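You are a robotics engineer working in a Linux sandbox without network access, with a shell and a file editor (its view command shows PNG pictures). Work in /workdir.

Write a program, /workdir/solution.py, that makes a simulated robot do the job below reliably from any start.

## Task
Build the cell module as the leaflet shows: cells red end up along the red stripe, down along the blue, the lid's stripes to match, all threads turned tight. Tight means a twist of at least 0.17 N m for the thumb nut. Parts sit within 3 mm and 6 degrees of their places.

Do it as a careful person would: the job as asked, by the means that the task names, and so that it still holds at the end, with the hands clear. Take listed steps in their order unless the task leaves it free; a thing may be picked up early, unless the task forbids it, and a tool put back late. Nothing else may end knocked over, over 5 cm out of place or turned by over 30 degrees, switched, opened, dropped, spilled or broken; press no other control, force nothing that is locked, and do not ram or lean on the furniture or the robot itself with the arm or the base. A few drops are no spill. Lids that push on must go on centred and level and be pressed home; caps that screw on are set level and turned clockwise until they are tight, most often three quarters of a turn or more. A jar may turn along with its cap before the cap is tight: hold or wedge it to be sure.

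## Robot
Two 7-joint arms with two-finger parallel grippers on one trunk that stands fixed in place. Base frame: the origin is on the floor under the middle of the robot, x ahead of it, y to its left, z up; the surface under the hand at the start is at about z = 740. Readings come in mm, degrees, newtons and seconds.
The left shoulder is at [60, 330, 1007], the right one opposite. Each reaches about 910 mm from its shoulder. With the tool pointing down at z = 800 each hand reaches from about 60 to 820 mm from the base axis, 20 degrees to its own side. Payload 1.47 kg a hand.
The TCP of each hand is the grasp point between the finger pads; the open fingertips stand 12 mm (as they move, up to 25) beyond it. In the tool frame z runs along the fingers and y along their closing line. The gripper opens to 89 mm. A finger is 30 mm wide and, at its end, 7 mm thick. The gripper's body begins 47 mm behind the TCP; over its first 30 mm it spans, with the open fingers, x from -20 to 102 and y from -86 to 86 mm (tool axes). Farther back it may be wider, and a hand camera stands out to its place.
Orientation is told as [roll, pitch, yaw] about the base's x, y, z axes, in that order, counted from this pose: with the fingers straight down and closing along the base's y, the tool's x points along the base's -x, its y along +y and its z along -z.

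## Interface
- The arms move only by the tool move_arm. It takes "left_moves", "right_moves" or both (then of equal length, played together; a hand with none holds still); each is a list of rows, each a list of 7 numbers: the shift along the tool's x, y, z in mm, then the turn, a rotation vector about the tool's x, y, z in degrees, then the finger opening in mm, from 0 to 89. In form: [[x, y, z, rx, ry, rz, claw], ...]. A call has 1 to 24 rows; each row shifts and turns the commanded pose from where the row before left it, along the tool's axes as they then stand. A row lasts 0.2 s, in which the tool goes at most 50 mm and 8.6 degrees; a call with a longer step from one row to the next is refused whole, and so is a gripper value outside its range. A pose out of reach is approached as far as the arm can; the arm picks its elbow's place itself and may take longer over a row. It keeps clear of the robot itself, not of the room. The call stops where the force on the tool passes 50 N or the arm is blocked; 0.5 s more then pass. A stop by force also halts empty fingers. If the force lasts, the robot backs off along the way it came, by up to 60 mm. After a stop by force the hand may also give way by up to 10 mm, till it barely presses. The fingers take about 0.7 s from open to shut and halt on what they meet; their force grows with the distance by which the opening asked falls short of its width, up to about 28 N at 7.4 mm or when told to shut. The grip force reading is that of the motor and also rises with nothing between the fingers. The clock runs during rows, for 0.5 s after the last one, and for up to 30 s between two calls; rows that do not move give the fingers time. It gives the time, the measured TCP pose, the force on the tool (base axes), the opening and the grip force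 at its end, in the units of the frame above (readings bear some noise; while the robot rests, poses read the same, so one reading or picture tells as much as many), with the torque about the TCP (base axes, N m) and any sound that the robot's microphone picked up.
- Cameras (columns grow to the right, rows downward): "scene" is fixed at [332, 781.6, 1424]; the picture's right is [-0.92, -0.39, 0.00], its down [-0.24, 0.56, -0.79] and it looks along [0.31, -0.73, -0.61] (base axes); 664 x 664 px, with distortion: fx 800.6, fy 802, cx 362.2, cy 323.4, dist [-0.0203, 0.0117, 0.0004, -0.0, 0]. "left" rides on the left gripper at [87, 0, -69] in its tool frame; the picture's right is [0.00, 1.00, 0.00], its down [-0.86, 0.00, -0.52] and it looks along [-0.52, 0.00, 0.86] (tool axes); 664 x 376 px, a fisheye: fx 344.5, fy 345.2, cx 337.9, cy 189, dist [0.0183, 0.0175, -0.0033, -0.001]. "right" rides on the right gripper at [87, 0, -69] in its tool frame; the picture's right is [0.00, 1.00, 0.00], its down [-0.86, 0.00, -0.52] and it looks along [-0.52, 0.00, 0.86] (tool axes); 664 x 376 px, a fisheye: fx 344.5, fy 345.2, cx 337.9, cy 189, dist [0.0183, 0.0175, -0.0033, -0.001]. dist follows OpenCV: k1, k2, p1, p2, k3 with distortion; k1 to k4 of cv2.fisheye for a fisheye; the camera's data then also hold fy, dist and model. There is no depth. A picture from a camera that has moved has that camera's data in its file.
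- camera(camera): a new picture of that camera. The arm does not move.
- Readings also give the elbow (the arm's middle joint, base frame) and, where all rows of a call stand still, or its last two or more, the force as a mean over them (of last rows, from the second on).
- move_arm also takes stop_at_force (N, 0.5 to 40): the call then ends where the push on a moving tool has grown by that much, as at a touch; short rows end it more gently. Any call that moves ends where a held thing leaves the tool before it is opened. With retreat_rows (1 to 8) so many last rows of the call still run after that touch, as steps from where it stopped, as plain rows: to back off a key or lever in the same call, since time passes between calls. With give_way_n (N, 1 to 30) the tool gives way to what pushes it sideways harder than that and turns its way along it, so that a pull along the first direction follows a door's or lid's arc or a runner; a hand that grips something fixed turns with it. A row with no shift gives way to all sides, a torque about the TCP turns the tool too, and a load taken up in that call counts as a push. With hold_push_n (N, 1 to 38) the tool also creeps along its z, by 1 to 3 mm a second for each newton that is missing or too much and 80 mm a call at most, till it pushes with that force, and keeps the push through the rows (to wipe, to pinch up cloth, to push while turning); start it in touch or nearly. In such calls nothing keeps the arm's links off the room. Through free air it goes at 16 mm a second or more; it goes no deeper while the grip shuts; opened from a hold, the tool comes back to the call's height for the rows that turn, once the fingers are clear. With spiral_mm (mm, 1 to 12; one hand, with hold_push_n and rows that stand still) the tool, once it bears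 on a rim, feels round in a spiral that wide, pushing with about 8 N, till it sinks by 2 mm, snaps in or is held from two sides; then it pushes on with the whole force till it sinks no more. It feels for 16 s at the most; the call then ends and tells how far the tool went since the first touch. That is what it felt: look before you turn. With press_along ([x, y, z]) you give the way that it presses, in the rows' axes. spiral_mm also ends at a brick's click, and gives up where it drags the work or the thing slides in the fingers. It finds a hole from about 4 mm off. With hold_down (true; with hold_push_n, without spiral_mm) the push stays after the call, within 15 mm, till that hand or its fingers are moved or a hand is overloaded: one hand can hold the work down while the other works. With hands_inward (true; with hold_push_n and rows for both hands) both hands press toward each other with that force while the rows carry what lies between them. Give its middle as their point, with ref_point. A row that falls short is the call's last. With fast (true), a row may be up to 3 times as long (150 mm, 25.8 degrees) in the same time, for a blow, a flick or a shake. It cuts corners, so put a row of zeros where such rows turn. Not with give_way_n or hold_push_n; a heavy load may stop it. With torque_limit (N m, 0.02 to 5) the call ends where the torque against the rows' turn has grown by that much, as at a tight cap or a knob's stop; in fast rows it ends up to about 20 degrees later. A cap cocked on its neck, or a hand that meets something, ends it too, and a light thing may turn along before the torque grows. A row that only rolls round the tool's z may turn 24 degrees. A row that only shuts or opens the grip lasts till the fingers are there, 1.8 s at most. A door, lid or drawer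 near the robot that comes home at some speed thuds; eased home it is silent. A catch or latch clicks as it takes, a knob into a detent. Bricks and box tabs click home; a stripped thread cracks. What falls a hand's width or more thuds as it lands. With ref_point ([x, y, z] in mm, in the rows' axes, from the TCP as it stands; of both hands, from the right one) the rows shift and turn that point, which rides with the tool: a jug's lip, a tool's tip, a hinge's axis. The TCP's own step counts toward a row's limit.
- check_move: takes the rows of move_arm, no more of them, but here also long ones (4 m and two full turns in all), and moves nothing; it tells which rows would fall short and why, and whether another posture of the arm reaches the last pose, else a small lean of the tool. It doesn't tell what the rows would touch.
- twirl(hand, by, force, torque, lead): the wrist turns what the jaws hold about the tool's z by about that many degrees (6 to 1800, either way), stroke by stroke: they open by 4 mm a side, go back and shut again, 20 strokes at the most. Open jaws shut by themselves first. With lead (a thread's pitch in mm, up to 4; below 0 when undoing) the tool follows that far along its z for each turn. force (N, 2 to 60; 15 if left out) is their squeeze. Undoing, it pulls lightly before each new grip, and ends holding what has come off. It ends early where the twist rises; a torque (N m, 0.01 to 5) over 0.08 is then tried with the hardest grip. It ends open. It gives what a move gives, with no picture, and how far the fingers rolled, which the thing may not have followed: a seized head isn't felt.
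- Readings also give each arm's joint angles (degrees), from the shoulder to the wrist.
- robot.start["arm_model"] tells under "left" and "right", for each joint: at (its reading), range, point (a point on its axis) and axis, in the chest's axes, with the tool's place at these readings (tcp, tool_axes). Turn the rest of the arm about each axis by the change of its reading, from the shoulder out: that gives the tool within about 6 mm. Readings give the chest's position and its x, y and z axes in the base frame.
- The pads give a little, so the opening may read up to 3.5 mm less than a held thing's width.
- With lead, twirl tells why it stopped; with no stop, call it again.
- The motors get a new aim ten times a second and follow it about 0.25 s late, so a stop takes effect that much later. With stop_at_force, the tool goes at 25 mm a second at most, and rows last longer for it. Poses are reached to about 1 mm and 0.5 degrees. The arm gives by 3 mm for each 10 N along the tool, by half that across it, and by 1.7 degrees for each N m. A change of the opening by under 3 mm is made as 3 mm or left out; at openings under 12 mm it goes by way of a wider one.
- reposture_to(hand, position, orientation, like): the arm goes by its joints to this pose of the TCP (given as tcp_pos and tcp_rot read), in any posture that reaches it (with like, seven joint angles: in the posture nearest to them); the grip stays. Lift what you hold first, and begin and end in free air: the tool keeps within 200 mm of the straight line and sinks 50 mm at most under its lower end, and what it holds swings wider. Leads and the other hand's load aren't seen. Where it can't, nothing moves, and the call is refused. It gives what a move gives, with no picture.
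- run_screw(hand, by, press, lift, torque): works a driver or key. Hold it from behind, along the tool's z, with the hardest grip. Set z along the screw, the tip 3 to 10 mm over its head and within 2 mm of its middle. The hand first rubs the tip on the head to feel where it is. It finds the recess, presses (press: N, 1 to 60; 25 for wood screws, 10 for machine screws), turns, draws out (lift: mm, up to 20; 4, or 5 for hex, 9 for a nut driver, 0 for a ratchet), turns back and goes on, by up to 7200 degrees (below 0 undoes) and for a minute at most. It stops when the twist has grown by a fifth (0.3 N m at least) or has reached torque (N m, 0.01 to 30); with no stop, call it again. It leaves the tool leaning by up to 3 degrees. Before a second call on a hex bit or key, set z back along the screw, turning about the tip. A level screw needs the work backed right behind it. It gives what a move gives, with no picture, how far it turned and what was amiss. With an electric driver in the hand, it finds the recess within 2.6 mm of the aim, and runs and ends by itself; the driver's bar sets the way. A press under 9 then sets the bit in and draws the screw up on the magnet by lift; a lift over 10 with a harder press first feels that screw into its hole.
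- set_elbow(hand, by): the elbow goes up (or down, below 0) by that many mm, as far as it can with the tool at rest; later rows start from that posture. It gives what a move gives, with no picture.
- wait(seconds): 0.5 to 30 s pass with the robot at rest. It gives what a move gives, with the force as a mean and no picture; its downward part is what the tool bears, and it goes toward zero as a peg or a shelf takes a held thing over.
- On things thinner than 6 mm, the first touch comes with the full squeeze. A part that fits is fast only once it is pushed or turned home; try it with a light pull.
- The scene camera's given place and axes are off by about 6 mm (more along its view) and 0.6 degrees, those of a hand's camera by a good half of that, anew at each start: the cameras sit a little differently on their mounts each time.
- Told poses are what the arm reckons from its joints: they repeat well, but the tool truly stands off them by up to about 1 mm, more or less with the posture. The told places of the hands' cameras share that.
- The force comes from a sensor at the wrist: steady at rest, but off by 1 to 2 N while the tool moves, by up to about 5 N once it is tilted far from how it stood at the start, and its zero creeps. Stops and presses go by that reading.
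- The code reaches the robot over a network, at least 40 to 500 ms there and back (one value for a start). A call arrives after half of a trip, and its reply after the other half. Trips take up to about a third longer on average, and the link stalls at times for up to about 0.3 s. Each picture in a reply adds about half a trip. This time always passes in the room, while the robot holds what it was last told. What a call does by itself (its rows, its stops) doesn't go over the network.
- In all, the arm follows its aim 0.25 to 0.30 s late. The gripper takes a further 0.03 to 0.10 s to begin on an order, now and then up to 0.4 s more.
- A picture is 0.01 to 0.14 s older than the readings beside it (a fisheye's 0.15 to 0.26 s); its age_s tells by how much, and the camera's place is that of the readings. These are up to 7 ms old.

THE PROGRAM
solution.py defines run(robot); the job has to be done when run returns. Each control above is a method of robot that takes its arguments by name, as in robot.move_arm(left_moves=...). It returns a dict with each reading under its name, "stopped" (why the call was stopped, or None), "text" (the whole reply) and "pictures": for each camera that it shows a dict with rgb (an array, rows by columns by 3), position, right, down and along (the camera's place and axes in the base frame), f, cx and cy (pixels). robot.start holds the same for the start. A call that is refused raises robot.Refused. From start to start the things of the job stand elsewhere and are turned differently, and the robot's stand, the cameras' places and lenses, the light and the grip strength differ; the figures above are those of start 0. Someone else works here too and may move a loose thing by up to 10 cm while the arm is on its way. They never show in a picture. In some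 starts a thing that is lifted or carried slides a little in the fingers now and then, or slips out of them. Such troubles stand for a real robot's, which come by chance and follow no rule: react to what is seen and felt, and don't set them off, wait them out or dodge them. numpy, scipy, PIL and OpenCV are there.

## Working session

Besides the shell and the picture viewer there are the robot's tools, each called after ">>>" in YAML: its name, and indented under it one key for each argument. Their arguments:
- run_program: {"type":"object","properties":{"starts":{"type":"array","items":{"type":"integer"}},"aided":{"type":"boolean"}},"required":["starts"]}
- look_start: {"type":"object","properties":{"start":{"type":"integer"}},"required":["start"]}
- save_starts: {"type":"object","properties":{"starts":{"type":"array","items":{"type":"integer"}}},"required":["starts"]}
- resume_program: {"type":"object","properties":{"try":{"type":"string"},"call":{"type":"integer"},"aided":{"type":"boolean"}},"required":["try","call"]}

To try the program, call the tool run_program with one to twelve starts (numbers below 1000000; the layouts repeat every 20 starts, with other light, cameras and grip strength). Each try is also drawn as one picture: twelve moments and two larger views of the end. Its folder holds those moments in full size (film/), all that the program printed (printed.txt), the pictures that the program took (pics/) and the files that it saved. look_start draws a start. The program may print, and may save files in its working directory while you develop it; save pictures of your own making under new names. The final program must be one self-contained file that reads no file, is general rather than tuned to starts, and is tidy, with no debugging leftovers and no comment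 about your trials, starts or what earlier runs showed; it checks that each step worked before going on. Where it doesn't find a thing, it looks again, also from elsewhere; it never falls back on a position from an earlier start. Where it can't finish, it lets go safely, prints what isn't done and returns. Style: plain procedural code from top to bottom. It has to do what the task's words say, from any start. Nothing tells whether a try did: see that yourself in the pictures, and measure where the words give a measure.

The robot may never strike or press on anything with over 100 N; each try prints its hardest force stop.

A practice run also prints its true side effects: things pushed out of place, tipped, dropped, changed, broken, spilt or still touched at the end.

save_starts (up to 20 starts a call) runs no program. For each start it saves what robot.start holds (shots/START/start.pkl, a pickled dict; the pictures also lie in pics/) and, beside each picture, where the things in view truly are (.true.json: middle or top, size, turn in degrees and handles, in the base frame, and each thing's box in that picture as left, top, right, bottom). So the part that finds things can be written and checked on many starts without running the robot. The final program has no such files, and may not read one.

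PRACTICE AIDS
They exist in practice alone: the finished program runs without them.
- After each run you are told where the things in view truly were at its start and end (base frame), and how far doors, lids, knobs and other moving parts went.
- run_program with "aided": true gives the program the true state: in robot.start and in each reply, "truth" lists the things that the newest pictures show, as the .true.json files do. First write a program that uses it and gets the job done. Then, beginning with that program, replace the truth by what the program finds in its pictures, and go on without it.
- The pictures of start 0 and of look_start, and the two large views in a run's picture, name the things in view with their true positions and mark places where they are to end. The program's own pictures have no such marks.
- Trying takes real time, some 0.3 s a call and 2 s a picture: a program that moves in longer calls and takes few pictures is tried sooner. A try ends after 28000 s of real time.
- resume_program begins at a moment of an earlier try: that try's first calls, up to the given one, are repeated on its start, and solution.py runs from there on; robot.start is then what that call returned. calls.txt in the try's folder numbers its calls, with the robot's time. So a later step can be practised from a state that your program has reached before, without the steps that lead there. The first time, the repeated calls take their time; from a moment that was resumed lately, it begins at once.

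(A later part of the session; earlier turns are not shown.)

```bash
cd /workdir && cat src/p3.py src/p4.py
```

```text
# ---------------------------------------------------------------- measuring things by their edges

# cue: weights of red, green and blue, and a ceiling; it is higher inside an edge than outside
CUES = {"red": ([0.86, -1.36, 0.5], 9), "blue": ([-1, 0, 1], 9), "not wood": ([-1, 0, 1], 0.7),
        "yellow": ([0, 1, -1], 9), "light": ([0.5, 0, 0.5], 9), "dark": ([-0.5, -0.5, -0.5], 9)}
# so many edge points at least agree where a picture truly shows the part
AGREEING = {"board": 20, "grey cell": 12, "red cell": 24, "lid": 35, "nut": 27}
SMOOTH = 0.13  # the most relief that a nut's top shows from afar


def line(a, b, outward, cue, n=12):
    along = np.subtract(b, a)
    points = a + (np.arange(n)[:, None] + 0.5) / n * along
    return points, np.tile(unit(along), (n, 1)), np.tile(outward, (n, 1)), cue


def circle(centre, radius, cue, n=24):
    outward = ring(1, 0, n)
    return centre + radius * outward, np.cross([0, 0, 1], outward), outward, cue


def box(half_x, half_y, low, high, eye, cue, n=12, x=0):
    """The outline of a box: its lower edge where a side faces the eye, else its upper edge."""
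    edges = []
    for outward in ring(1, 0, 4):
        middle = outward * [half_x, half_y, 0] + [x, 0, 0]
        middle[2] = low if outward @ (eye - middle) > 0 else high
        along = 0.92 * np.cross([0, 0, 1], outward) * [half_x, half_y, 0]
        edges.append(line(middle - along, middle + along, outward, cue, n))
    return edges


def edges_of(shape, eye):
    if shape == "nest":
        return box(60, 94, 0, 3, eye, "not wood", 24)
    if shape == "frame":
        edges = [circle(seat[:3, 3] + 13 * UP, 9.85, "dark", 16) for kind in CELLS for seat in SEATS[kind]]
        for side, cue in ((-1, "red"), (1, "blue")):
            edges.append(line([46 * side, -44, 8], [46 * side, 44, 8], [side, 0, 0], cue, 24))
            edges += [line([41.5 * side, 46 * end, 8], [45 * side, 46 * end, 8], [0, end, 0], cue, 5)
                      for end in (-1, 1)]
        return edges
    if shape == "board":
        return box(3, 39, 0, 35, eye, "blue") + box(3, 11, 36, 42, eye, "light", 8)
    if shape == "lid":
        return (box(42, 72, 0, 5, eye, "not wood") + box(8, 15.5, 5, 23, eye, "yellow", 8)
                + box(8, 46, 5, 5, eye, "red", x=-29) + box(8, 46, 5, 5, eye, "blue", x=29))
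    if shape == "nut":
        return [circle([0, 0, 13], 12.1, "yellow", 32), circle([0, 0, 13], 3.4, "dark")]
    if shape == "red cell":
        return [circle([0, 0, 65], 8.4, "red"), circle([0, 0, 65], 3.45, "light")]
    return [circle([0, 0, 65], 7.85, "light", 40)]


def find_edges(view, T, shape, window):
    """Looks across each edge of the shape for the strongest step of its cue."""
    found = [(np.zeros((0, 3)), np.zeros((0, 2)), np.zeros((0, 2)))]
    steps = np.arange(-window - 1, window + 1.1, 0.5)
    for points, along, outward, cue in edges_of(shape, carry(inverse(T), view["eye"][None, :3, 3])[0]):
        pixels, ahead, aside = (project(view, carry(T, points + 0.2 * d)) for d in (0, along, outward))
        across = unit((ahead - pixels)[:, ::-1] * [1, -1])
        across *= np.sign(np.sum(across * (aside - pixels), 1))[:, None]
        probe = pixels[:, None] + steps[:, None] * across[:, None]
        if cue not in view:
            view[cue] = np.minimum(view["rgb"] @ np.float32(CUES[cue][0]), CUES[cue][1])
        level = map_coordinates(view[cue], [probe[..., 1], probe[..., 0]], order=1, mode="nearest")
        drop = level[:, :-2] - level[:, 2:]
        k = drop[:, 1:-1].argmax(1) + 1
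        before, peak, after = (drop[np.arange(len(k)), k + d] for d in (-1, 0, 1))
        offset = steps[k + 1] + 0.25 * (before - after) / np.minimum(before - 2 * peak + after, -1e-6)
        good = (peak > 0.015) & (peak >= before) & (peak >= after) & (read(view["classes"], pixels) > 0)
        found.append((points[good], (pixels + offset[:, None] * across)[good], across[good]))
    return [np.concatenate(column) for column in zip(*found)]


def fit_edges(model, spread, windows, x=None):
    """Fits x, expected within spread of zero, so that model(x), a list of (view, pose, shape),
    lies on the edges in the pictures. Gives x and, for each entry, how many edge points agree."""
    x = np.zeros(len(spread)) if x is None else x
    firmness = 1 / np.square(spread)
    for window in windows:
        found = [find_edges(*item, window) for item in model(x)]

        def misfit(x):
            return np.concatenate([np.sum((project(view, carry(T, points)) - pixels) * across, 1)
                                   for (view, T, _), (points, pixels, across) in zip(model(x), found)])

        for _ in range(3):
            r = misfit(x)
            J = np.stack([(misfit(x + 1e-3 * d) - r) / 1e-3 for d in np.eye(len(x))], 1)
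            weight = 1 / (1 + (4 * r / window) ** 2)
            x = x - np.linalg.solve(J.T @ (J * weight[:, None]) + np.diag(firmness),
                                    J.T @ (weight * r) + firmness * x)
    ends = np.cumsum([len(points) for points, _, _ in found])
    return x, [int(part.sum()) for part in np.split(abs(misfit(x)) < 1, ends[:-1])]


def measure(views, T, shape, spread, windows=(6, 4, 2, 2)):
    """The pose T made to fit the pictures; spread tells how far it may be off, in its own axes."""
    x, agreeing = fit_edges(lambda x: [(v, T @ nudge(x), shape) for v in views], spread, windows)
    return T @ nudge(x), agreeing


def leeway(kind, rise):
    """How far a standing part may be from where its colours put it."""
    return [3, 3, rise, 0.01, 0.01, 3 if kind in ("board", "lid") else 0.01]


def relief(views, T):
    """How uneven the top face of a nut at T looks where nothing hides it. Its true top is flat, its
    underside has a boss."""
    spokes = carry(T, [ring(radius, 13, 24) for radius in np.arange(5.8, 9.1, 0.4)])
    values, weights = [SMOOTH], [1e-12]
    for view in views:
        if angle(view["eye"][:3, 3] - T[:3, 3], T[:3, 2]) < 72:
            shade = np.log(read(view["rgb"][..., 1], project(view, spokes)))
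            values.append(np.percentile(np.ptp(shade, axis=0), 85))
            weights.append(np.mean(colours_at(view, carry(T, ring(10.3, 13, 24))) == YELLOW) ** 16)
    return np.average(values, weights=weights)


def fit_mount(views, frame):
    """The camera's true seat on its mount and the frame's pose, from views on all sides of it."""
    def model(x, shapes):
        seen = [dict(view, eye=view["told"] @ nudge(x[:6])) for view in views]
        poses = {"nest": frame @ pose(x[6:9], turn(z=x[9]))}
        poses["frame"] = poses["nest"] @ pose([x[10], x[11], 0], turn(z=x[12]))
        return [(view, poses[shape], shape) for view in seen for shape in shapes]

    spread = [5, 5, 5, 0.6, 0.6, 0.6, 10, 10, 3, 4, 0.7, 0.7, 0.5]
    x, _ = fit_edges(lambda x: model(x, ["nest"]), spread, (22, 12, 6, 3))
    x, agreeing = fit_edges(lambda x: model(x, ["nest", "frame"]), spread, (4, 3, 2, 2), x)
    return nudge(x[:6]), model(x, ["frame"])[0][1], sum(agreeing)


# ---------------------------------------------------------------- reach and room

SAFE = TABLE + 108  # what travels above this level clears the studs and every part
TOUCH = 200  # the cost of a pose in which the hand touches something
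# upright blocks in a thing's frame: x, y, half x, half y, rounding, top
BLOCKS = {"board": [(0, 0, 3, 39, 0, 42)],
          "grey cell": [(0, 0, 0, 0, 9.2, 65)],
          "red cell": [(0, 0, 0, 0, 9.2, 65)],
          "lid": [(0, 0, 42, 72, 0, 5), (0, 0, 8, 16, 0, 23)],
          "nut": [(0, 0, 0, 0, 12, 13)],
          "board rest": [(0, 0, 25, 30, 0, 5), (0, 0, 11, 30, 0, 17)],
          "cell block": [(0, 0, 82, 46, 0, 22)],
          "frame": [(0, 0, 60, 94, 0, 3), (0, 0, 47, 72, 0, 8)]
          + [(x, y, 13, 13, 0, 12) for x in (-42, 42) for y in (-67, 67)]
          + [(x, 0, 11.5, 47, 0, 20) for x in (-27.5, 27.5)] + [(0, y, 7, 6, 0, 34) for y in (-38, 38)]
          + [(0, y, 0, 0, r, top) for y in (-61, 61) for r, top in ((6.5, 72), (3, 93))],
          "leaflet": [(100 + x / 2, 0, 100 - x / 2, 210, 8, 1.73 * (x + 20)) for x in range(0, 140, 19)]}


def shoulder(hand):
    return np.array([60, 330 * SIDE[hand], 1007])


def wrist_of(hand, T):
    """For tool poses, with the elbow up: the wrist as seen from the shoulder, the forearm's
    direction, and the direction in which the flange is offset from the wrist."""
    z = T[..., :3, 2]
    wrist = flange = T[..., :3, 3] - 246.8 * z - shoulder(hand)
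    for _ in range(4):
        span = np.linalg.norm(wrist, axis=-1, keepdims=True)
        bend = np.arccos(np.clip((351.2 ** 2 + span ** 2 - 297.7 ** 2) / (702.4 * span), -1, 1))
        slope = np.arcsin(wrist[..., 2:] / span) - bend - np.radians(12.75)
        forearm = unit(wrist * [1, 1, 0]) * np.cos(slope) + np.sin(slope) * UP
        offset = unit(forearm - z * np.sum(forearm * z, -1, keepdims=True))
        wrist = flange - 76 * offset
    return wrist, forearm, offset


def spare_reach(hand, T):
    """How much farther the arm could stretch at these tool poses; below zero also where it would
    be folded up, or the wrist straight or near the stop of its last joint."""
    wrist, forearm, offset = wrist_of(hand, T)
    span = np.linalg.norm(wrist, axis=-1)
    free = ((span > 148) & (angle(forearm, T[..., :3, 2]) > 18) & (angle(offset, wrist * [1, 1, 0]) < 75)
            & (angle(T[..., :3, 0], -offset) > 17) & (angle(T[..., :3, 2], -UP) < 68))
    return np.where(free, 648.8 - span, -1)


def tool_yaw(hand, T):
    """The tool's turn about the vertical, counted on from the stop of the last joint."""
    wrist, _, offset = wrist_of(hand, T)
    x, y, z = np.moveaxis(T[..., :3, :3], -1, 0)
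    roll = np.degrees(np.arctan2(np.sum(offset * y, -1), -np.sum(offset * x, -1)))
    rough = heading(wrist) + (-roll) % 360
    level_x = x + (z - UP) * x[..., 2:] / (1 - z[..., 2:])
    return rough + (heading(-level_x) - rough + 180) % 360 - 180


def gripper_points(shut, opened):
    """Points on the hand, for fingers anywhere between two openings, and a margin for each."""
    tip, inner, outer = fingertip(opened), shut / 2, opened / 2
    across = np.linspace(-15, 15, 9)
    finger = np.r_[grid(across, np.linspace(inner, outer + 7, 4), [tip]),
                   grid(across, [outer + 10], [tip - 5]), grid(across, [outer + 12.5], [tip - 10]),
                   grid([-15, 15], [inner, outer + 2, outer + 7], tip - np.arange(4, 40, 5)),
                   grid([-15, 15], [outer + 12.5], tip - np.arange(14, 40, 5))]
    link = np.linspace([0, outer + 10, tip - 44], [0, 52 + opened / 3, -40 - opened / 3], 6)
    bulk = np.r_[link, link * [1, -1, 1], grid(range(-20, 21, 10), range(-45, 46, 10), [-50]),
                 grid([-55, -43], range(-30, 31, 12), [-80]),
                 grid(range(70, 104, 11), range(-18, 19, 12), [-65]), ring(48, range(-100, -260, -25), 10)]
    points = np.r_[finger, finger * [1, -1, 1], bulk]
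    return points, np.where(np.arange(len(points)) < 2 * len(finger), 0.0, 10.0)


def blocks_of(kind, T):
    """A thing as upright blocks: pose, half x, half y, rounding, level of the top."""
    if T[2, 2] > 0.99:
        return [(T @ pose([x, y, 0]), *size, T[2, 3] + top) for x, y, *size, top in BLOCKS[kind]]
    axes = turn(z=heading(T[:3, 1 if kind in ("board", "lid") else 2]))
    points = corners(kind, T) @ axes
    low, high = points.min(0), points.max(0)
    return [(pose(axes @ (low + high) / 2, axes), *(high - low)[:2] / 2, 0, high[2])]


def obstacles(leave_out=None):
    """The bench and all known things on it."""
    return [(np.eye(4), 2000, 2000, 0, TABLE - 3)] + [
        block for thing in everything(job["hand"], leave_out) for block in blocks_of(*thing)]


def gaps(points, block):
    """How far each point is from the block; below zero inside it."""
    T, half_x, half_y, rounding, top = block
    outside = abs((points[..., :2] - T[:2, 3]) @ T[:2, :2]) - [half_x, half_y]
    beside = np.linalg.norm(np.maximum(outside, 0), axis=-1) + np.minimum(outside.max(-1), 0) - rounding
    above = points[..., 2] - top
    return np.hypot(np.maximum(beside, 0), np.maximum(above, 0)) + np.minimum(np.maximum(beside, above), 0)


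def crowding(tools, shut, opened, blocks):
    """A cost for each tool pose that grows as the hand nears things."""
    points, margin = gripper_points(shut, opened)
    points = carry(tools, points)
    cost = np.zeros(len(tools))
    for block in blocks:
        near = np.flatnonzero(gaps(tools[:, :3, 3] * [1, 1, 0], block) < 130 + 200 * (1 + tools[:, 2, 2]))
        low = points[near, :, 2].min(0, initial=np.inf) < block[-1] + 25
        gap = np.min(gaps(points[near][:, low], block) - margin[low], -1, initial=99)
        cost[near] += np.where(gap > 0.5, 25 * np.exp(-abs(gap) / 2.5) + 3 * np.exp(-abs(gap) / 12),
                               TOUCH - 30 * gap)
    return cost


def tool_costs(tools, rise, shut, opened, leave_out=None):
    """For each hand, the cost of going straight down to each tool pose from rise above it.
    Poses like those that have failed cost more."""
    spare = {h: np.minimum(spare_reach(h, tools), spare_reach(h, raised(tools, rise))) for h in HANDS}
    useful = np.maximum(*spare.values()) > 7
    room = np.full(useful.shape, np.inf)
    room[useful] = crowding(tools[useful], shut, opened, obstacles(leave_out))
    for failed in job["failed"]:
        unlike = np.linalg.norm((tools - failed)[..., :3, :] * [30, 30, 30, 1], axis=(-2, -1))
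        room += 25 * np.exp(-unlike / 15)
    return {h: np.where(spare[h] > 7, room + 12 * np.exp(-abs(spare[h]) / 12), np.inf) for h in HANDS}


# ---------------------------------------------------------------- choosing grips

# width in the fingers, opening to take and to let go, height of the fingertips over the underside
HOLD = {"board": (6, 26, 16, 25), "grey cell": (18.4, 31, 24, 46), "red cell": (18.4, 31, 24, 46),
        "lid": (16, 34, 26, 7), "nut": (24, 40, 32, 3)}
# a part on its side: half its thickness, its turns about its own z, and the ways to hold it there,
# each with the fingers' yaw, width, opening, shifts from the middle and height over the lower side
SIDE_HOLD = {
    "board": (3, (0, 180), [(0, 78, 89, (0, -8, 8), 0.75), (90, 38, 58, (0, -26, 26), 0.75)]),
    "nut": (12, range(0, 360, 15), [(0, 24, 36, (0, -7.5, 7.5), 1.5), (0, 24, 36, (0, -7.5, 7.5), -4.5)]),
    "lid": (0, (), []),
    **dict.fromkeys(CELLS, (9.2, range(0, 360, 15), [(0, 18.4, 30, (0, -12, 12, -24, 24), 1.5),
                                                     (90, 65, 80, (0, -9, 9), 1.5)])),
}


def finger_grip(lean, shift, level, width):
    """The tool over the origin, closing along y and leaning about that line, its lowest corner at level."""
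    axes, low_side = DOWN @ turn(y=lean), 1 if lean >= 0 else -1
    corner = [low_side * (15 - abs(lean) / 4) + shift, 0, level]
    return pose(corner + axes @ [15 * low_side, 0, -fingertip(width)], axes)


def grips(kind):
    """Tool poses in the frame of a standing part, by lean and shift (first axis) and by yaw, with
    their costs. Leaning lets the hand reach farther with the part upright."""
    yaws = np.array([spun(yaw) for yaw in ((90, 270) if kind in ("board", "lid") else range(0, 360, 15))])
    options = grid(range(-15, 36, 5), (0, -3, 3)) if kind in CELLS else grid(range(-20, 26, 5), (0,))
    lean, shift = options.T
    poses = np.array([yaws @ finger_grip(*option, HOLD[kind][3], HOLD[kind][0]) for option in options])
    return poses, 0.35 * abs(lean) + 0.012 * lean ** 2 + 0.7 * abs(shift) + 2 * (lean < 0)


def lowest(kind, T):
    return T[2, 3] if T[2, 2] > 0.9999 else corners(kind, T)[:, 2].min()


def grip_costs(kind, T, opened, leave_out=None):
    return tool_costs(T @ grips(kind)[0], SAFE - T[2, 3], HOLD[kind][0], opened, leave_out)


def plan_building(thing, take, seat, put):
    """The best hand and grip for a thing, given the grips' costs where it stands and at its seat."""
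    kind = thing["kind"]
    poses, costs = grips(kind)
    best = {"cost": np.inf}
    for hand in HANDS:
        start, end = (tool_yaw(hand, T @ poses) for T in (thing["pose"], job["frame"][hand] @ seat))
        total = costs[:, None, None] + take[hand][:, :, None] + put[hand][:, None, :]
        total += 0.015 * abs(start[:, :, None] - end[:, None, :]) + 1.5 * (hand != job["hand"])
        total += 20 * (1 - thing["score"])
        if kind == "lid":
            total[:, [0, 1], [1, 0]] = np.inf
        option, first, last = np.unravel_index(total.argmin(), total.shape)
        if total.min() < best["cost"]:
            best = {"cost": total.min(), "thing": thing, "hand": hand, "grip": poses[option, first],
                    "hold": HOLD[kind][:3], "spin": poses[option, last] @ inverse(poses[option, first])}
    return best


def free_spots(kind):
    """A few places on bare wood with room all round, each with a cost; between the hands is best."""
    frame = job["frame"][job["hand"]]
    spots = grid(range(300, 700, 20), range(-320, 321, 20), [frame[2, 3]])
    room = np.min([gaps(spots - 9 * UP, block) for block in obstacles()[1:]], 0)
    around = spots[:, None] + np.r_[ring(30, 0), ring(70, 0), ring(110, 0), ring(150, 0)]
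    bare = np.any([read((view["classes"] == WOOD) & (view["rgb"][..., 1] > 0.5), project(view, around))
                   for view in job["overview"]], 0)
    bare |= np.any([gaps(around - 9 * UP, block) < 25 for block in obstacles()[1:]], 0)
    cost = (0.03 * np.hypot(spots[:, 0] - 480, spots[:, 1]) + 200 * (1 - bare.mean(1))
            + 0.1 * np.maximum(130 - room, 0) + 10 * np.maximum((100 if kind == "lid" else 58) - room, 0))
    found = []
    for i in np.argsort(cost):
        if len(found) < 5 and all(np.linalg.norm(spots[i] - spot) > 70 for spot, _ in found):
            found.append((spots[i], cost[i]))
    return found


def plan_setting_down(hand, kind, grip, hold, lying, spots):
    """The cost and the pose of the best free place for a part in this grip. The part is stood up
    if the grip allows it; else it is laid so that it can be stood up with the next grip."""
    standing = angle(grip[:3, 2], -UP) < 50
    if not standing and lying is None:
        return np.inf, None
    places = np.array([pose(spot) @ spun(yaw) for spot, _ in spots for yaw in range(0, 360, 15)])
    costs = np.repeat([cost for _, cost in spots], 24)
    if not standing:
        width, opened = SIDE_HOLD[kind][2][0][1:3]
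        again = tool_costs(places @ spun(180) @ finger_grip(55, 0, 1.5, width), SAFE - TABLE, width, opened)
        places, costs = places @ lying, costs + 40 + np.minimum(*again.values())
    costs = costs + tool_costs(places @ grip, SAFE - TABLE, hold[0], hold[2])[hand]
    return costs.min(), places[costs.argmin()]


def grip_sets(thing):
    """All grips on a thing, in sets: tool poses in its frame, their costs, the widths, and for grips
    from the side the part's pose when it is laid down."""
    kind = thing["kind"]
    poses, costs = grips(kind)
    sets = [(poses.reshape(-1, 4, 4), np.repeat(costs, poses.shape[1]), HOLD[kind][:3], None)]
    half, rolls, holds = SIDE_HOLD[kind]
    for roll in rolls if thing["askew"] else ():
        side = spun(roll) @ pose([-half, 0, MIDDLE[kind]], turn(y=90))
        for yaw, width, opened, shifts, level in holds:
            options = grid((yaw, yaw + 180), (-45, -30, -15, 0, 15, 30, 45, 55, 65), shifts)
            poses = np.array([side @ spun(y) @ finger_grip(lean, shift, level, width) for y, lean, shift in options])
            costs = 0.1 * abs(options[:, 1]) + 0.3 * abs(options[:, 2]) + 0.05 * yaw + 3 * min(level, 0)
            sets.append((poses, costs, (width, opened, opened), raised(inverse(side), max(0.5 - level, 0))))
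    return sets


def plan_setting_aside(thing):
    """The best hand and grip to take a thing from where it is to a free place."""
    kind, T = thing["kind"], thing["pose"]
    options = []
    for poses, costs, hold, lying in grip_sets(thing):
        tools = T @ poses
        slant = np.degrees(np.arcsin(np.clip(abs(tools[:, 2, 1]), 0, 1)))
        fit = np.flatnonzero(slant < 40)
        takes = tool_costs(tools[fit], SAFE - lowest(kind, T), *hold[:2], thing)
        for hand in HANDS:
            total = takes[hand] + (costs + 0.4 * slant)[fit] + 5 * (hand != job["hand"])
            options += [{"cost": cost, "thing": thing, "hand": hand, "grip": grip, "hold": hold, "lying": lying}
                        for cost, grip in zip(total, poses[fit]) if cost < 3 * TOUCH]
    options.sort(key=lambda step: step["cost"] + 40 * (angle(step["grip"][:3, 2], -UP) > 50))
    spots = free_spots(kind)
    for step in options[:20]:
        cost, step["place"] = plan_setting_down(step["hand"], kind, step["grip"], step["hold"], step["lying"], spots)
        step["cost"] += cost
    return min(options[:20], key=lambda step: step["cost"], default={"cost": np.inf})
```

```bash
cd /workdir && cat src/p5.py
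```

```text
# ---------------------------------------------------------------- moving

class Setback(Exception):
    """A step did not go as it should."""


def tool_pose(hand):
    reading = job["reading"]
    axes = Rotation.from_euler("xyz", reading[hand + "_tcp_rot"], degrees=True).as_matrix()
    return pose(reading[hand + "_tcp_pos"], axes @ DOWN)


def width(hand):
    return job["reading"][hand + "_gripper_width"]


def upper_arm_roll(hand):
    return abs(job["reading"][hand + "_joint angles"][2])


def picture(hand):
    shot = job["robot"].camera(camera=hand)["pictures"][hand]
    return make_view(hand, shot, tool_pose(hand), width(hand))


def play(hand, poses, still=2, **options):
    """Runs the tool through the poses and lets it come to rest. Gives why it was stopped, or None."""
    rows, here = [], tool_pose(hand)
    for T in poses:
        step, here = inverse(here) @ T, T
        rows.append([*step[:3, 3], *Rotation.from_matrix(step[:3, :3]).as_rotvec(degrees=True)])
    rows = [[*map(float, row), float(job["opening"][hand])] for row in rows + [[0] * 6] * still]
    for i in range(0, len(rows), 24):
        job["reading"] = job["robot"].move_arm(**{hand + "_moves": rows[i:i + 24]}, **options)
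        if job["reading"]["stopped"]:
            break
    return job["reading"]["stopped"]


def set_fingers(hand, opening):
    job["opening"][hand] = opening
    play(hand, [], still=3)


def way(hand, start, end):
    """Poses along the straight line, turning the way round that keeps the wrist off its stop."""
    first, last = (np.r_[T[:3, 3], angle(T[:3, 2], -UP) * unit(np.cross(T[:3, 2], UP)), tool_yaw(hand, T)]
                   for T in (start, end))
    change = last - first
    if angle(start[:3, 0], end[:3, 0]) < 10:
        change[6] = (change[6] + 180) % 360 - 180
    n = int(max(np.linalg.norm(change[:3]) / 42, (np.linalg.norm(change[3:6]) + abs(change[6])) / 8)) + 1
    steps = first + np.arange(1, n + 1)[:, None] / n * change
    return [pose(s[:3], turn(*s[3:6]) @ turn(z=s[6]) @ DOWN) for s in steps]


def off_by(hand, goal):
    """How far the tool is from the goal; a degree counts as a millimetre."""
    step = inverse(tool_pose(hand)) @ goal
    return max(np.linalg.norm(step[:3, 3]), np.degrees(Rotation.from_matrix(step[:3, :3]).magnitude()))


def follow(hand, poses, **options):
    stopped = play(hand, poses, **options)
    if stopped or off_by(hand, poses[-1]) > 6:
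        raise Setback(stopped or f"the {hand} hand fell short")


def move(hand, goal, **options):
    follow(hand, way(hand, tool_pose(hand), goal), **options)


def settle(hand, goal):
    for _ in range(2):
        if off_by(hand, goal) > 0.5:
            move(hand, goal)


def feel(hand, goal, force):
    """Goes toward the goal until the tool meets that force. Gives how far over the goal it ends."""
    play(hand, way(hand, tool_pose(hand), goal), still=0, stop_at_force=force)
    return tool_pose(hand)[2, 3] - goal[2, 3]


def hover(goal, bottom):
    """The pose over the goal in which the hand may turn and travel with a part whose underside is at bottom."""
    return raised(goal, SAFE - bottom + 2 * max(angle(goal[:3, 2], -UP) - 35, 0))


def travel(hand, goal):
    """A move through free air that bends toward the robot where the leaflet is in the way."""
    if hand != job["hand"]:
        park(job["hand"])
        job["hand"] = hand
    here = tool_pose(hand)
    poses = straight = way(hand, here, goal)
    for back in (60, 120, 180):
        spots = carry(np.array(poses[:-1] or poses), np.r_[ring(90, 30), ring(110, -60), ring(70, [-160, -250])])
        if all(gaps(spots, block).min() > 0 for T in leaflets() for block in blocks_of("leaflet", T)):
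            break
        middle = pose([-back, 0, 0]) @ straight[len(straight) // 2]
        poses = way(hand, here, middle) + way(hand, middle, goal)
    follow(hand, poses)


def park_pose(hand):
    return pose([360, 450 * SIDE[hand], 1040], turn(z=-90 * SIDE[hand]) @ DOWN)


def elbow_up(hand):
    try:
        job["reading"] = job["robot"].reposture_to(
            hand=hand, position=park_pose(hand)[:3, 3].tolist(), orientation=[0, 0, -90 * SIDE[hand]],
            like=[-10, -10, 0, 125, 0, 60, 80])
    except job["robot"].Refused:
        move(hand, park_pose(hand))


def park(hand):
    job["opening"][hand] = 89
    travel(hand, park_pose(hand))
    if upper_arm_roll(hand) > 25:
        elbow_up(hand)


def lookout(hand, spot, distance, yaw, lean):
    """A pose that looks at the spot, tilted as little as the arm's reach allows; or None."""
    outward, blocks = unit((spot - shoulder(hand)) * [1, 1, 0]), obstacles()
    for tilt in range(0, 40, 4):
        axes = turn(*tilt * np.cross(outward, UP)) @ turn(z=heading(outward) + yaw) @ DOWN
        T = pose(spot, axes @ turn(y=lean)) @ pose([30, 0, -distance])
        T[2, 3] = max(T[2, 3], SAFE + 25)
        if spare_reach(hand, T) > 15 and crowding(T[None], 0, 89, blocks) < 1.5:
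            return T
    return None


def pictures_of(spot, distance, angles, hands=HANDS):
    """Pictures of a spot on the table from these yaws and leans, by the hand that is better placed."""
    goals, merit = {}, {}
    for hand in hands:
        poses = [lookout(hand, np.r_[spot[:2], TABLE], distance, *pair) for pair in angles]
        goals[hand] = [T for T in poses if T is not None]
        merit[hand] = (sum(-T[2, 2] for T in goals[hand]) / len(angles) + SIDE[hand] * spot[1] / 1000
                       + 0.2 * (hand == job["hand"]))
    hand, views = max(hands, key=merit.get), []
    for goal in goals[hand]:
        job["opening"][hand] = 89
        travel(hand, goal)
        views.append(picture(hand))
    return views
```

```bash
cd /workdir && cat src/p6.py
```

```text
# ---------------------------------------------------------------- getting to know the bench

def survey():
    """Looks over the bench with both hands and finds the leaflet and the frame."""
    views = []
    for hand in HANDS:
        elbow_up(hand)
    for spots in ([(560, 400), (560, 130)], [(450, 250), (450, 0), (640, 250)]):
        for hand in HANDS:
            for x, y in spots:
                travel(hand, pose([x, y * SIDE[hand], 1030], turn(z=-90 * SIDE[hand]) @ DOWN @ turn(y=10)))
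                views.append(picture(hand))
        job["fixtures"] = []
        job["fixtures"] = [("leaflet", found["pose"])
                           for found in scan(views, "leaflet", upright(0, range(-45, 46, 3)), 8, on_bench, 2000)]
        frames = [frame for view in views
                  for frame in scan([view], "frame", upright(0, range(0, 360, 4)), 3, on_bench, 2000)]
        if frames:
            job["frame"] = dict.fromkeys(HANDS, max(frames, key=lambda f: f["score"])["pose"])
            return views
    raise Setback("the cell frame was not found")


def calibrate(hand):
    """Looks at the frame from all sides, which tells where it and the hand's camera truly sit."""
    frame = job["frame"][hand]
    views = pictures_of(frame[:3, 3], 165, [(45, 0), (135, 15), (225, 0), (315, 15)], [hand])
    if len(views) < 3:
        raise Setback(f"the {hand} hand cannot look at the frame")
    mount, frame, agreeing = fit_mount(views, frame)
    if agreeing < 90 * len(views):
        raise Setback(f"the {hand} camera does not show the frame clearly")
    job["mount"][hand], job["frame"][hand] = mount, frame
    return views


def get_to_know():
    views = survey()
    for hand in reversed(HANDS):
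        views += calibrate(hand)
    for view in views:
        view["eye"] = view["told"] @ job["mount"][view["hand"]]
        take_stock(view)
    job["fixtures"] += [("board rest", raised(board["pose"], -3)) for board in known("board")]
    job["fixtures"] += [("cell block", T) for T in cell_blocks()]
    job["overview"] = views


def look(hand):
    view = picture(hand)
    take_stock(view)
    return view


# ---------------------------------------------------------------- looking for what is missing

OTHER_END = dict(zip(CELLS, CELLS[::-1]))


def levelled(kind, T):
    """The pose of a part that stands properly near the pose T, or None if T is too far from that."""
    rest = SEARCH[kind][0][0]
    level = pose([*T[:2, 3], 0]) @ rest @ spun(heading(T[:3, 0]))
    near = abs(corners(kind, T) - corners(kind, level)).max() < 3.5 + rest[2, 3] - TABLE
    return level if near and loose_place(kind, T[:2, 3]) else None


def note(kind, T, hand):
    """Enters a part that was found in any pose: as built in, as standing, or as askew."""
    if kind in CELLS and missing(OTHER_END[kind]) > 0 and (missing(kind) <= 0 or T[2, 2] < -0.9):
        kind, T = OTHER_END[kind], T @ upside_down(kind)
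    for seat in free_seats(kind) if angle(T[:3, 2], UP) < 6 else ():
        off = inverse(job["frame"][hand] @ seat) @ T
        if np.linalg.norm(off[:3, 3] * [1, 1, 0.3 if kind == "nut" else 0.8]) < 3 and (kind != "lid" or off[0, 0] > 0):
            job["built"].append((kind, seat))
            return
    level = levelled(kind, T)
    job["things"].append({"kind": kind, "pose": T if level is None else level, "askew": level is None,
                          "score": 1, "doubt": np.inf, "hand": hand})


def stands(views, kind, T):
    """Whether pictures from all sides show a part that stands as it should near the pose T."""
    T, agreeing = measure(views, T, kind, leeway(kind, 3))
    return (np.percentile(agreeing, 65) > AGREEING[kind] and shows(views, kind, T) > 0.5
            and levelled(kind, T) is not None and (kind != "nut" or relief(views, T) < SMOOTH))


def inspect(kind, spot):
    """Looks at a spot from all sides and takes note of the parts there, however they lie."""
    views = pictures_of(spot, 150, [(45, -10), (90, 20), (135, -10), (225, -10), (270, 20), (315, -10)])
    if len(views) < 2:
        return
    hand = views[0]["hand"]
    for view in views:
        take_stock(view)
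    near = sorted((t for t in known(*alike(kind)) if apart(t["pose"], pose(spot)) < 75),
                  key=lambda t: apart(t["pose"], pose(spot)))
    forget([t for t in near if t["askew"] or not stands(views, t["kind"], t["pose"])])
    forget([t for t in near if missing(t["kind"]) < 0][:1])
    if free_seats("lid") and apart(job["frame"][hand], pose(spot)) < 40:
        job["built"] = [(k, seat) for k, seat in job["built"] if shows(views, k, job["frame"][hand] @ seat) > 0.3]
    while any(missing(k) > 0 for k in alike(kind)):
        T, score = locate(views, kind, spot)
        if score < 0.66 or apart(T @ pose([0, 0, MIDDLE[kind]]), pose(spot)) > 85:
            break
        if kind == "nut" and relief(views, T) > relief(views, T @ upside_down(kind)):
            T = T @ upside_down(kind)
        note(kind, T, hand)


def search(kind, spots):
    """Looks at each spot from two sides, and closely at whatever may be a missing part of this kind."""
    tried = []
    for yaw, spot in [(yaw, spot) for yaw in (110, 250) for spot in spots]:
        for view in pictures_of(spot, 230, [(yaw, 0)]) if missing(kind) > 0 else ():
            take_stock(view)
            hints = [t["pose"][:3, 3] for t in known(OTHER_END.get(kind)) if missing(t["kind"]) < 0]
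            for hint in sorted(hints + strays(view, kind), key=lambda hint: apart(pose(hint), pose(spot))):
                if (missing(kind) > 0 and apart(pose(hint), pose(spot)) < 260
                        and all(apart(pose(hint), pose(old)) > 50 for old in tried)):
                    tried.append(hint)
                    inspect(kind, hint)


def find(kind):
    """Looks for a missing part around where it was last seen and, when no other is left, everywhere."""
    frame = job["frame"][job["hand"]]
    last = job.pop("last seen", None)
    if last is not None:
        before = known(kind)
        search(kind, [last[:3, 3]])
        fresh = [t["pose"] for t in known(kind) if not t["askew"] and job["upset"]
                 and all(apart(t["pose"], old["pose"]) > 8 for old in before)]
        for T in [last] if missing(kind) > 0 else fresh:
            inspect(kind, T[:3, 3])
    if free_seats(kind) and not known(kind):
        spots = grid(frame[0, 3] + np.array([-230, -40, 130]), [-360, -120, 120, 360], [TABLE])
        search(kind, sorted([frame[:3, 3], *spots[on_bench(spots[:, :2])]],
                            key=lambda spot: (spot[1] * SIDE[job["hand"]] < 0, abs(spot[1]))))


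# ---------------------------------------------------------------- taking and placing

# how far over its seat a part first meets the module
ENTRY = {"board": 27, "grey cell": 13, "red cell": 13, "lid": 21, "nut": 10}


def holding(step):
    return -3.5 < width(step["hand"]) - step["hold"][0] < 3.5


def approach(step):
    """Brings the open fingers around a standing thing, measuring it from above and from close by.
    Gives its pose."""
    hand, grip, kind, T = step["hand"], step["grip"], step["thing"]["kind"], step["thing"]["pose"]
    job["opening"][hand] = 70
    travel(hand, hover(T @ grip, T[2, 3]))
    far = look(hand)
    thing = min(known(kind), key=lambda t: apart(t["pose"], T), default=None)
    if thing is None or apart(thing["pose"], T) > 12 or shows([far], kind, thing["pose"]) < 0.5:
        raise Setback(f"the {kind} is not where it was")
    step["thing"], found = thing, thing["pose"]
    if kind == "board" and found[:3, 0] @ T[:3, 0] < 0:
        found = found @ spun(180)
    T, _ = measure([far], found, kind, leeway(kind, 0.3))
    if tool_costs((T @ grip)[None], 50, *step["hold"][:2], thing)[hand][0] > TOUCH + 45:
        raise Setback(f"there is no room for the fingers at the {kind}")
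    job["opening"][hand] = step["hold"][1]
    move(hand, raised(T @ grip, BLOCKS[kind][-1][-1] - HOLD[kind][3] + 35))
    move(hand, T @ grip, stop_at_force=4)
    near = picture(hand)
    T, agreeing = measure([far, near], T, kind, leeway(kind, 1 if kind in ("lid", "nut") else 4), (14, 8, 4, 2, 2))
    if agreeing[1] < AGREEING[kind] or kind == "nut" and relief([near], T) > 3 * SMOOTH:
        raise Setback(f"the {kind} does not stand between the fingers as it should")
    settle(hand, T @ grip)
    return T


def approach_askew(step):
    """Brings the open fingers around a fallen thing, feeling for what it lies on. Gives its pose."""
    hand, thing, (shut, opened, _) = step["hand"], step["thing"], step["hold"]
    T = job["frame"][hand] @ inverse(job["frame"][thing["hand"]]) @ thing["pose"]
    goal, advance = T @ step["grip"], fingertip(shut) - fingertip(opened)
    job["opening"][hand] = opened
    travel(hand, hover(goal, lowest(thing["kind"], T)))
    settle(hand, raised(goal, 70))
    move(hand, raised(goal, 35), stop_at_force=4)
    settle(hand, raised(goal, 35))
    if feel(hand, raised(goal, -advance - 2.5), 3) > advance + 12:
        raise Setback(f"something keeps the fingers from the {thing['kind']}")
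    move(hand, raised(tool_pose(hand), advance + 1))
    return T


def take(step):
    """Picks the planned thing up and notes its pose in the tool's frame."""
    hand, grip, kind = step["hand"], step["grip"], step["thing"]["kind"]
    job["step"], job["aim"] = step, step["thing"]["pose"] @ grip
    T = approach_askew(step) if step["thing"]["askew"] else approach(step)
    set_fingers(hand, 0)
    if not holding(step):
        raise Setback(f"the fingers did not close on the {kind}")
    off = inverse(tool_pose(hand)) @ T @ grip
    if step["thing"]["askew"] and play(hand, [raised(tool_pose(hand), 12)], still=0, stop_at_force=4):
        raise Setback(f"the {kind} does not come free")
    forget([step["thing"]])
    job["upset"] = step["thing"]["askew"]
    step["held"] = pose(off[:3, 3] * [1, 0, 1], turn(y=np.degrees(off[0, 2]))) @ inverse(grip)
    move(hand, hover(tool_pose(hand), lowest(kind, T)))


def let_go(step, bottom):
    hand, here = step["hand"], tool_pose(step["hand"])
    set_fingers(hand, step["hold"][2])
    del step["held"]
    feel(hand, raised(here, 30), 6)
    job["opening"][hand] = max(step["hold"][2], 60)
    move(hand, hover(here, bottom))


def refresh_frame(view):
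    hand = view["hand"]
    job["frame"][hand], _ = measure([view], job["frame"][hand], "frame",
                                    [0.5, 0.5, 0.01, 0.01, 0.01, 0.3], (4, 3, 2, 2))


def has_slid(view, step):
    kind, T = step["thing"]["kind"], view["tool"] @ step["held"]
    found, agreeing = measure([view], T, kind, [0.5, 0.5, 4, 0.01, 0.01, 0.01], (10, 6, 3, 2))
    return agreeing[0] < 0.75 * AGREEING[kind] or abs(found[2, 3] - T[2, 3]) > 4


def find_guides(hand, goal, entry):
    """The goal, shifted until the board passes the mouths of both guides. Each place is tried gently
    and straight down, since an end that catches tips the board."""
    for x, y in sorted(grid([0, 1.3, -1.3], [0, 1.4, -1.4, 2.8, -2.8]), key=lambda s: np.hypot(1.5 * s[0], s[1])):
        aim = pose(job["frame"][hand][:3, :3] @ [x, y, 0]) @ goal
        settle(hand, raised(aim, entry + 6))
        if not play(hand, [raised(aim, entry + z) for z in range(5, -8, -1)], still=0, stop_at_force=3):
            return aim
    raise Setback("the board does not enter its guides")


def lower(step, goal, entry):
    """Lowers the held part until it bears. Where that is too early, it is felt into its opening, set
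    straight and lowered again. Tells whether it is home."""
    hand = step["hand"]
    move(hand, raised(goal, entry + 12), stop_at_force=5)
    settle(hand, raised(goal, entry + 12))
    if step["thing"]["kind"] == "board":
        goal = find_guides(hand, goal, entry)
    for _ in range(3):
        short = feel(hand, raised(goal, -6), 8) - 6
        if short < np.clip(entry - 5, 6.5, 9) or not holding(step):
            return holding(step) and short > -4.5
        if short > entry - 4:
            play(hand, [], still=4, hold_push_n=8, spiral_mm=4, press_along=(-tool_pose(hand)[2, :3]).tolist())
        foot = ((tool_pose(hand) - goal) @ step["held"])[:3, 3]
        goal = pose([*foot[:2], 0]) @ goal
        feel(hand, raised(goal, foot[2] + 3), 10)
    return False


def build_in(step, seat):
    hand, kind = step["hand"], step["thing"]["kind"]
    tool = seat @ step["spin"] @ inverse(step["held"])
    bottom = TABLE + seat[2, 3] - (22 if kind in ("lid", "nut") else 0)
    job["aim"] = job["frame"][hand] @ tool
    travel(hand, hover(job["aim"], bottom))
    view = picture(hand)
    if not holding(step) or has_slid(view, step):
        raise Setback(f"the {kind} has slid in the fingers")
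    if kind not in ("lid", "nut"):
        refresh_frame(view)
    move(hand, hover(job["frame"][hand] @ tool, bottom))
    if not lower(step, job["frame"][hand] @ tool, ENTRY[kind]):
        raise Setback(f"the {kind} did not go into its place")
    let_go(step, bottom)
    view = look(hand)
    if shows([view], kind, job["frame"][hand] @ seat) < 0.4:
        raise Setback(f"the {kind} does not show in its place")
    if kind not in ("lid", "nut"):
        refresh_frame(view)
    job["built"].append((kind, seat))
    job["step"] = None


def put_down(step):
    """Sets the held part on the planned free place."""
    hand, place = step["hand"], step["place"]
    bottom = lowest(step["thing"]["kind"], place)
    goal = job["aim"] = place @ inverse(step["held"])
    travel(hand, hover(goal, bottom))
    move(hand, raised(goal, 70))
    move(hand, raised(goal, 20), stop_at_force=4)
    if feel(hand, raised(goal, -10), 1.5) > 25 or not holding(step):
        raise Setback(f"the {step['thing']['kind']} could not be set down")
    let_go(step, bottom)
    job["step"], job["last seen"] = None, place


def set_aside(step):
    take(step)
    put_down(step)
    find(step["thing"]["kind"])


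def recover():
    """Lifts the hand clear after a setback; what it still holds is set down on a free place."""
    hand, step = job["hand"], job["step"]
    loaded = step is not None and "held" in step and holding(step)
    if not loaded and job["opening"][hand] == 0:
        set_fingers(hand, min(width(hand) + 8, 89))
    here = tool_pose(hand)
    if step is not None and not loaded:
        forget([step["thing"]])
        job["step"], job["last seen"] = None, here if "held" in step else job["aim"] @ inverse(step["grip"])
    if step is not None and (loaded or "held" not in step):
        job["failed"].append(job["aim"])
    clear = hover(here, min(here[2, 3] - (80 if loaded else 40), SAFE - 10))
    feel(hand, raised(here, min(clear[2, 3] - here[2, 3], 30)), 15)
    play(hand, way(hand, tool_pose(hand), clear))
    if loaded:
        kind = step["thing"]["kind"]
        _, step["place"] = plan_setting_down(hand, kind, step["grip"], step["hold"], step.get("lying"),
                                             free_spots(kind))
        put_down(step)


def covered(seat):
    """Whether a fallen thing lies over the seat."""
    spot = (job["frame"][job["hand"]] @ seat)[:3, 3]
    return any(gaps(spot, block) < 10 for t in job["things"] if t["askew"]
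               for block in blocks_of(t["kind"], t["pose"]))


def bring_one(kind):
    """Brings a part of this kind to the seat that is hardest to reach, or clears the way for that."""
    count = len(job["built"])
    find(kind)
    if len(job["built"]) != count:
        return
    for thing in [t for t in job["things"] if t["askew"]]:
        step = plan_setting_aside(thing)
        if step["cost"] < np.inf:
            return set_aside(step)
    things = [t for t in known(kind) if not t["askew"]]
    seats = [seat for seat in free_seats(kind) if not covered(seat)]
    if not things or not seats:
        job["attempts"] += 4
        forget([t for t in known(kind) if t["askew"]])
        raise Setback(f"no {kind} was found that a hand can take")
    puts = [grip_costs(kind, job["frame"][job["hand"]] @ seat, HOLD[kind][2]) for seat in seats]
    least = [min((grips(kind)[1][:, None] + put[hand]).min() for hand in HANDS) for put in puts]
    i = int(np.argmax(least))
    step = min((plan_building(t, grip_costs(kind, t["pose"], HOLD[kind][1], t), seats[i], puts[i]) for t in things),
               key=lambda step: step["cost"])
    if step["cost"] > least[i] + (TOUCH if kind == "board" or job["relayed"] else 35):
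        neighbours = [t for t in job["things"] if 0 < min(apart(t["pose"], own["pose"]) for own in things) < 110]
        for group in (things, neighbours):
            aside = min(map(plan_setting_aside, group), key=lambda step: step["cost"], default=step)
            if aside["cost"] < min(TOUCH, step["cost"] - least[i]):
                job["relayed"] = group is things
                return set_aside(aside)
    if step["cost"] > 2 * TOUCH:
        job["last seen"] = things[0]["pose"]
        raise Setback(f"no hand can bring the {kind} to its place")
    take(step)
    build_in(step, seats[i])


# ---------------------------------------------------------------- tightening

def loose_nuts():
    return [seat for kind, seat in job["built"] if kind == "nut" and seat[2, 3] > 80]


def tighten(seat):
    """Runs the nut down its stud and turns it until the twist is well over what is asked. The fingertips
    feel for the lid first and start each run of strokes just over it, so that they hold the whole nut."""
    options = []
    for hand in HANDS:
        for yaw in range(0, 360, 30):
            T = job["frame"][hand] @ seat @ pose([0, 0, fingertip(40) - 6], turn(z=yaw) @ DOWN)
            spare = min(spare_reach(hand, raised(T, 36)), 40) + 10 * (hand == job["hand"])
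            options.append((spare - 0.02 * angle(T[:3, 0], tool_pose(hand)[:3, 0]), hand, T))
    _, hand, T = max(options, key=lambda option: option[0])
    job["opening"][hand] = 40
    travel(hand, raised(T, 36))
    view, others = picture(hand), [(kind, taken) for kind, taken in job["built"] if taken is not seat]
    nut, agreeing = measure([view], job["frame"][hand] @ seat, "nut", [1, 1, 2, 0.01, 0.01, 0.01])
    if shows([view], "nut", nut) < 0.5 or agreeing[0] < 0.7 * AGREEING["nut"]:
        job["built"], job["last seen"] = others, nut
        raise Setback("the nut is not on its stud")
    T[:2, 3] = nut[:2, 3]
    settle(hand, raised(T, 28))
    if feel(hand, raised(T, -4), 2.5) > 10:
        raise Setback("something keeps the fingers from the nut")
    middle, rolled, was_tight = [*T[:2, 3], tool_pose(hand)[2, 3] + 5.5], 0, False
    for _ in range(8):
        settle(hand, pose(middle, turn(z=heading(-tool_pose(hand)[:3, 0])) @ DOWN))
        job["reading"] = job["robot"].twirl(hand=hand, by=800, torque=0.24, lead=1.0)
        job["opening"][hand] = width(hand)
        if width(hand) < 28:
            job["built"], job["last seen"] = others, nut
            raise Setback("the nut has left its stud")
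        rolled += job["reading"].get("fingers rolled", 0)
        tight = "torque asked" in (job["reading"]["stopped"] or "")
        if tight and (rolled > 1800 or was_tight):
            job["built"] = others + [("nut", raised(seat, -6))]
            feel(hand, raised(tool_pose(hand), 35), 6)
            return
        was_tight = tight
    job["attempts"] += 5
    raise Setback("the nut did not come tight")


# ---------------------------------------------------------------- the job

def undone():
    """What is still to do, in the leaflet's order."""
    return ([kind for kind in PARTS for _ in free_seats(kind)]
            + ["tightening"] * (len(loose_nuts()) + len(free_seats("nut"))))


def next_step():
    if not job["overview"]:
        return get_to_know()
    if upper_arm_roll(job["hand"]) > 60:
        park(job["hand"])
    if loose_nuts():
        tighten(loose_nuts()[0])
    else:
        bring_one(undone()[0])


def run(robot):
    job.clear()
    job.update(robot=robot, reading=robot.start, hand="left", opening=dict.fromkeys(HANDS, 89),
               mount=dict.fromkeys(HANDS, np.eye(4)), wood={}, fixtures=[], overview=[], things=[], built=[],
               failed=[], step=None, dice=np.random.default_rng(0))
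    fewest, upset = np.inf, False
    while undone():
        if len(undone()) < fewest:
            fewest = len(undone())
            job.update(attempts=0, upset=False, relayed=False)
        job["attempts"] += 1
        if job["attempts"] > 16:
            break
        try:
            if upset:
                recover()
            upset = False
            next_step()
        except (Setback, robot.Refused) as setback:
            print(f"setback: {setback}")
            job["upset"] = upset = True
    for _ in range(3):
        try:
            if upset:
                recover()
            park(job["hand"])
            break
        except (Setback, robot.Refused):
            upset = True
    print("not done: " + ", ".join(undone()) if undone() else "the cell module is built")
```

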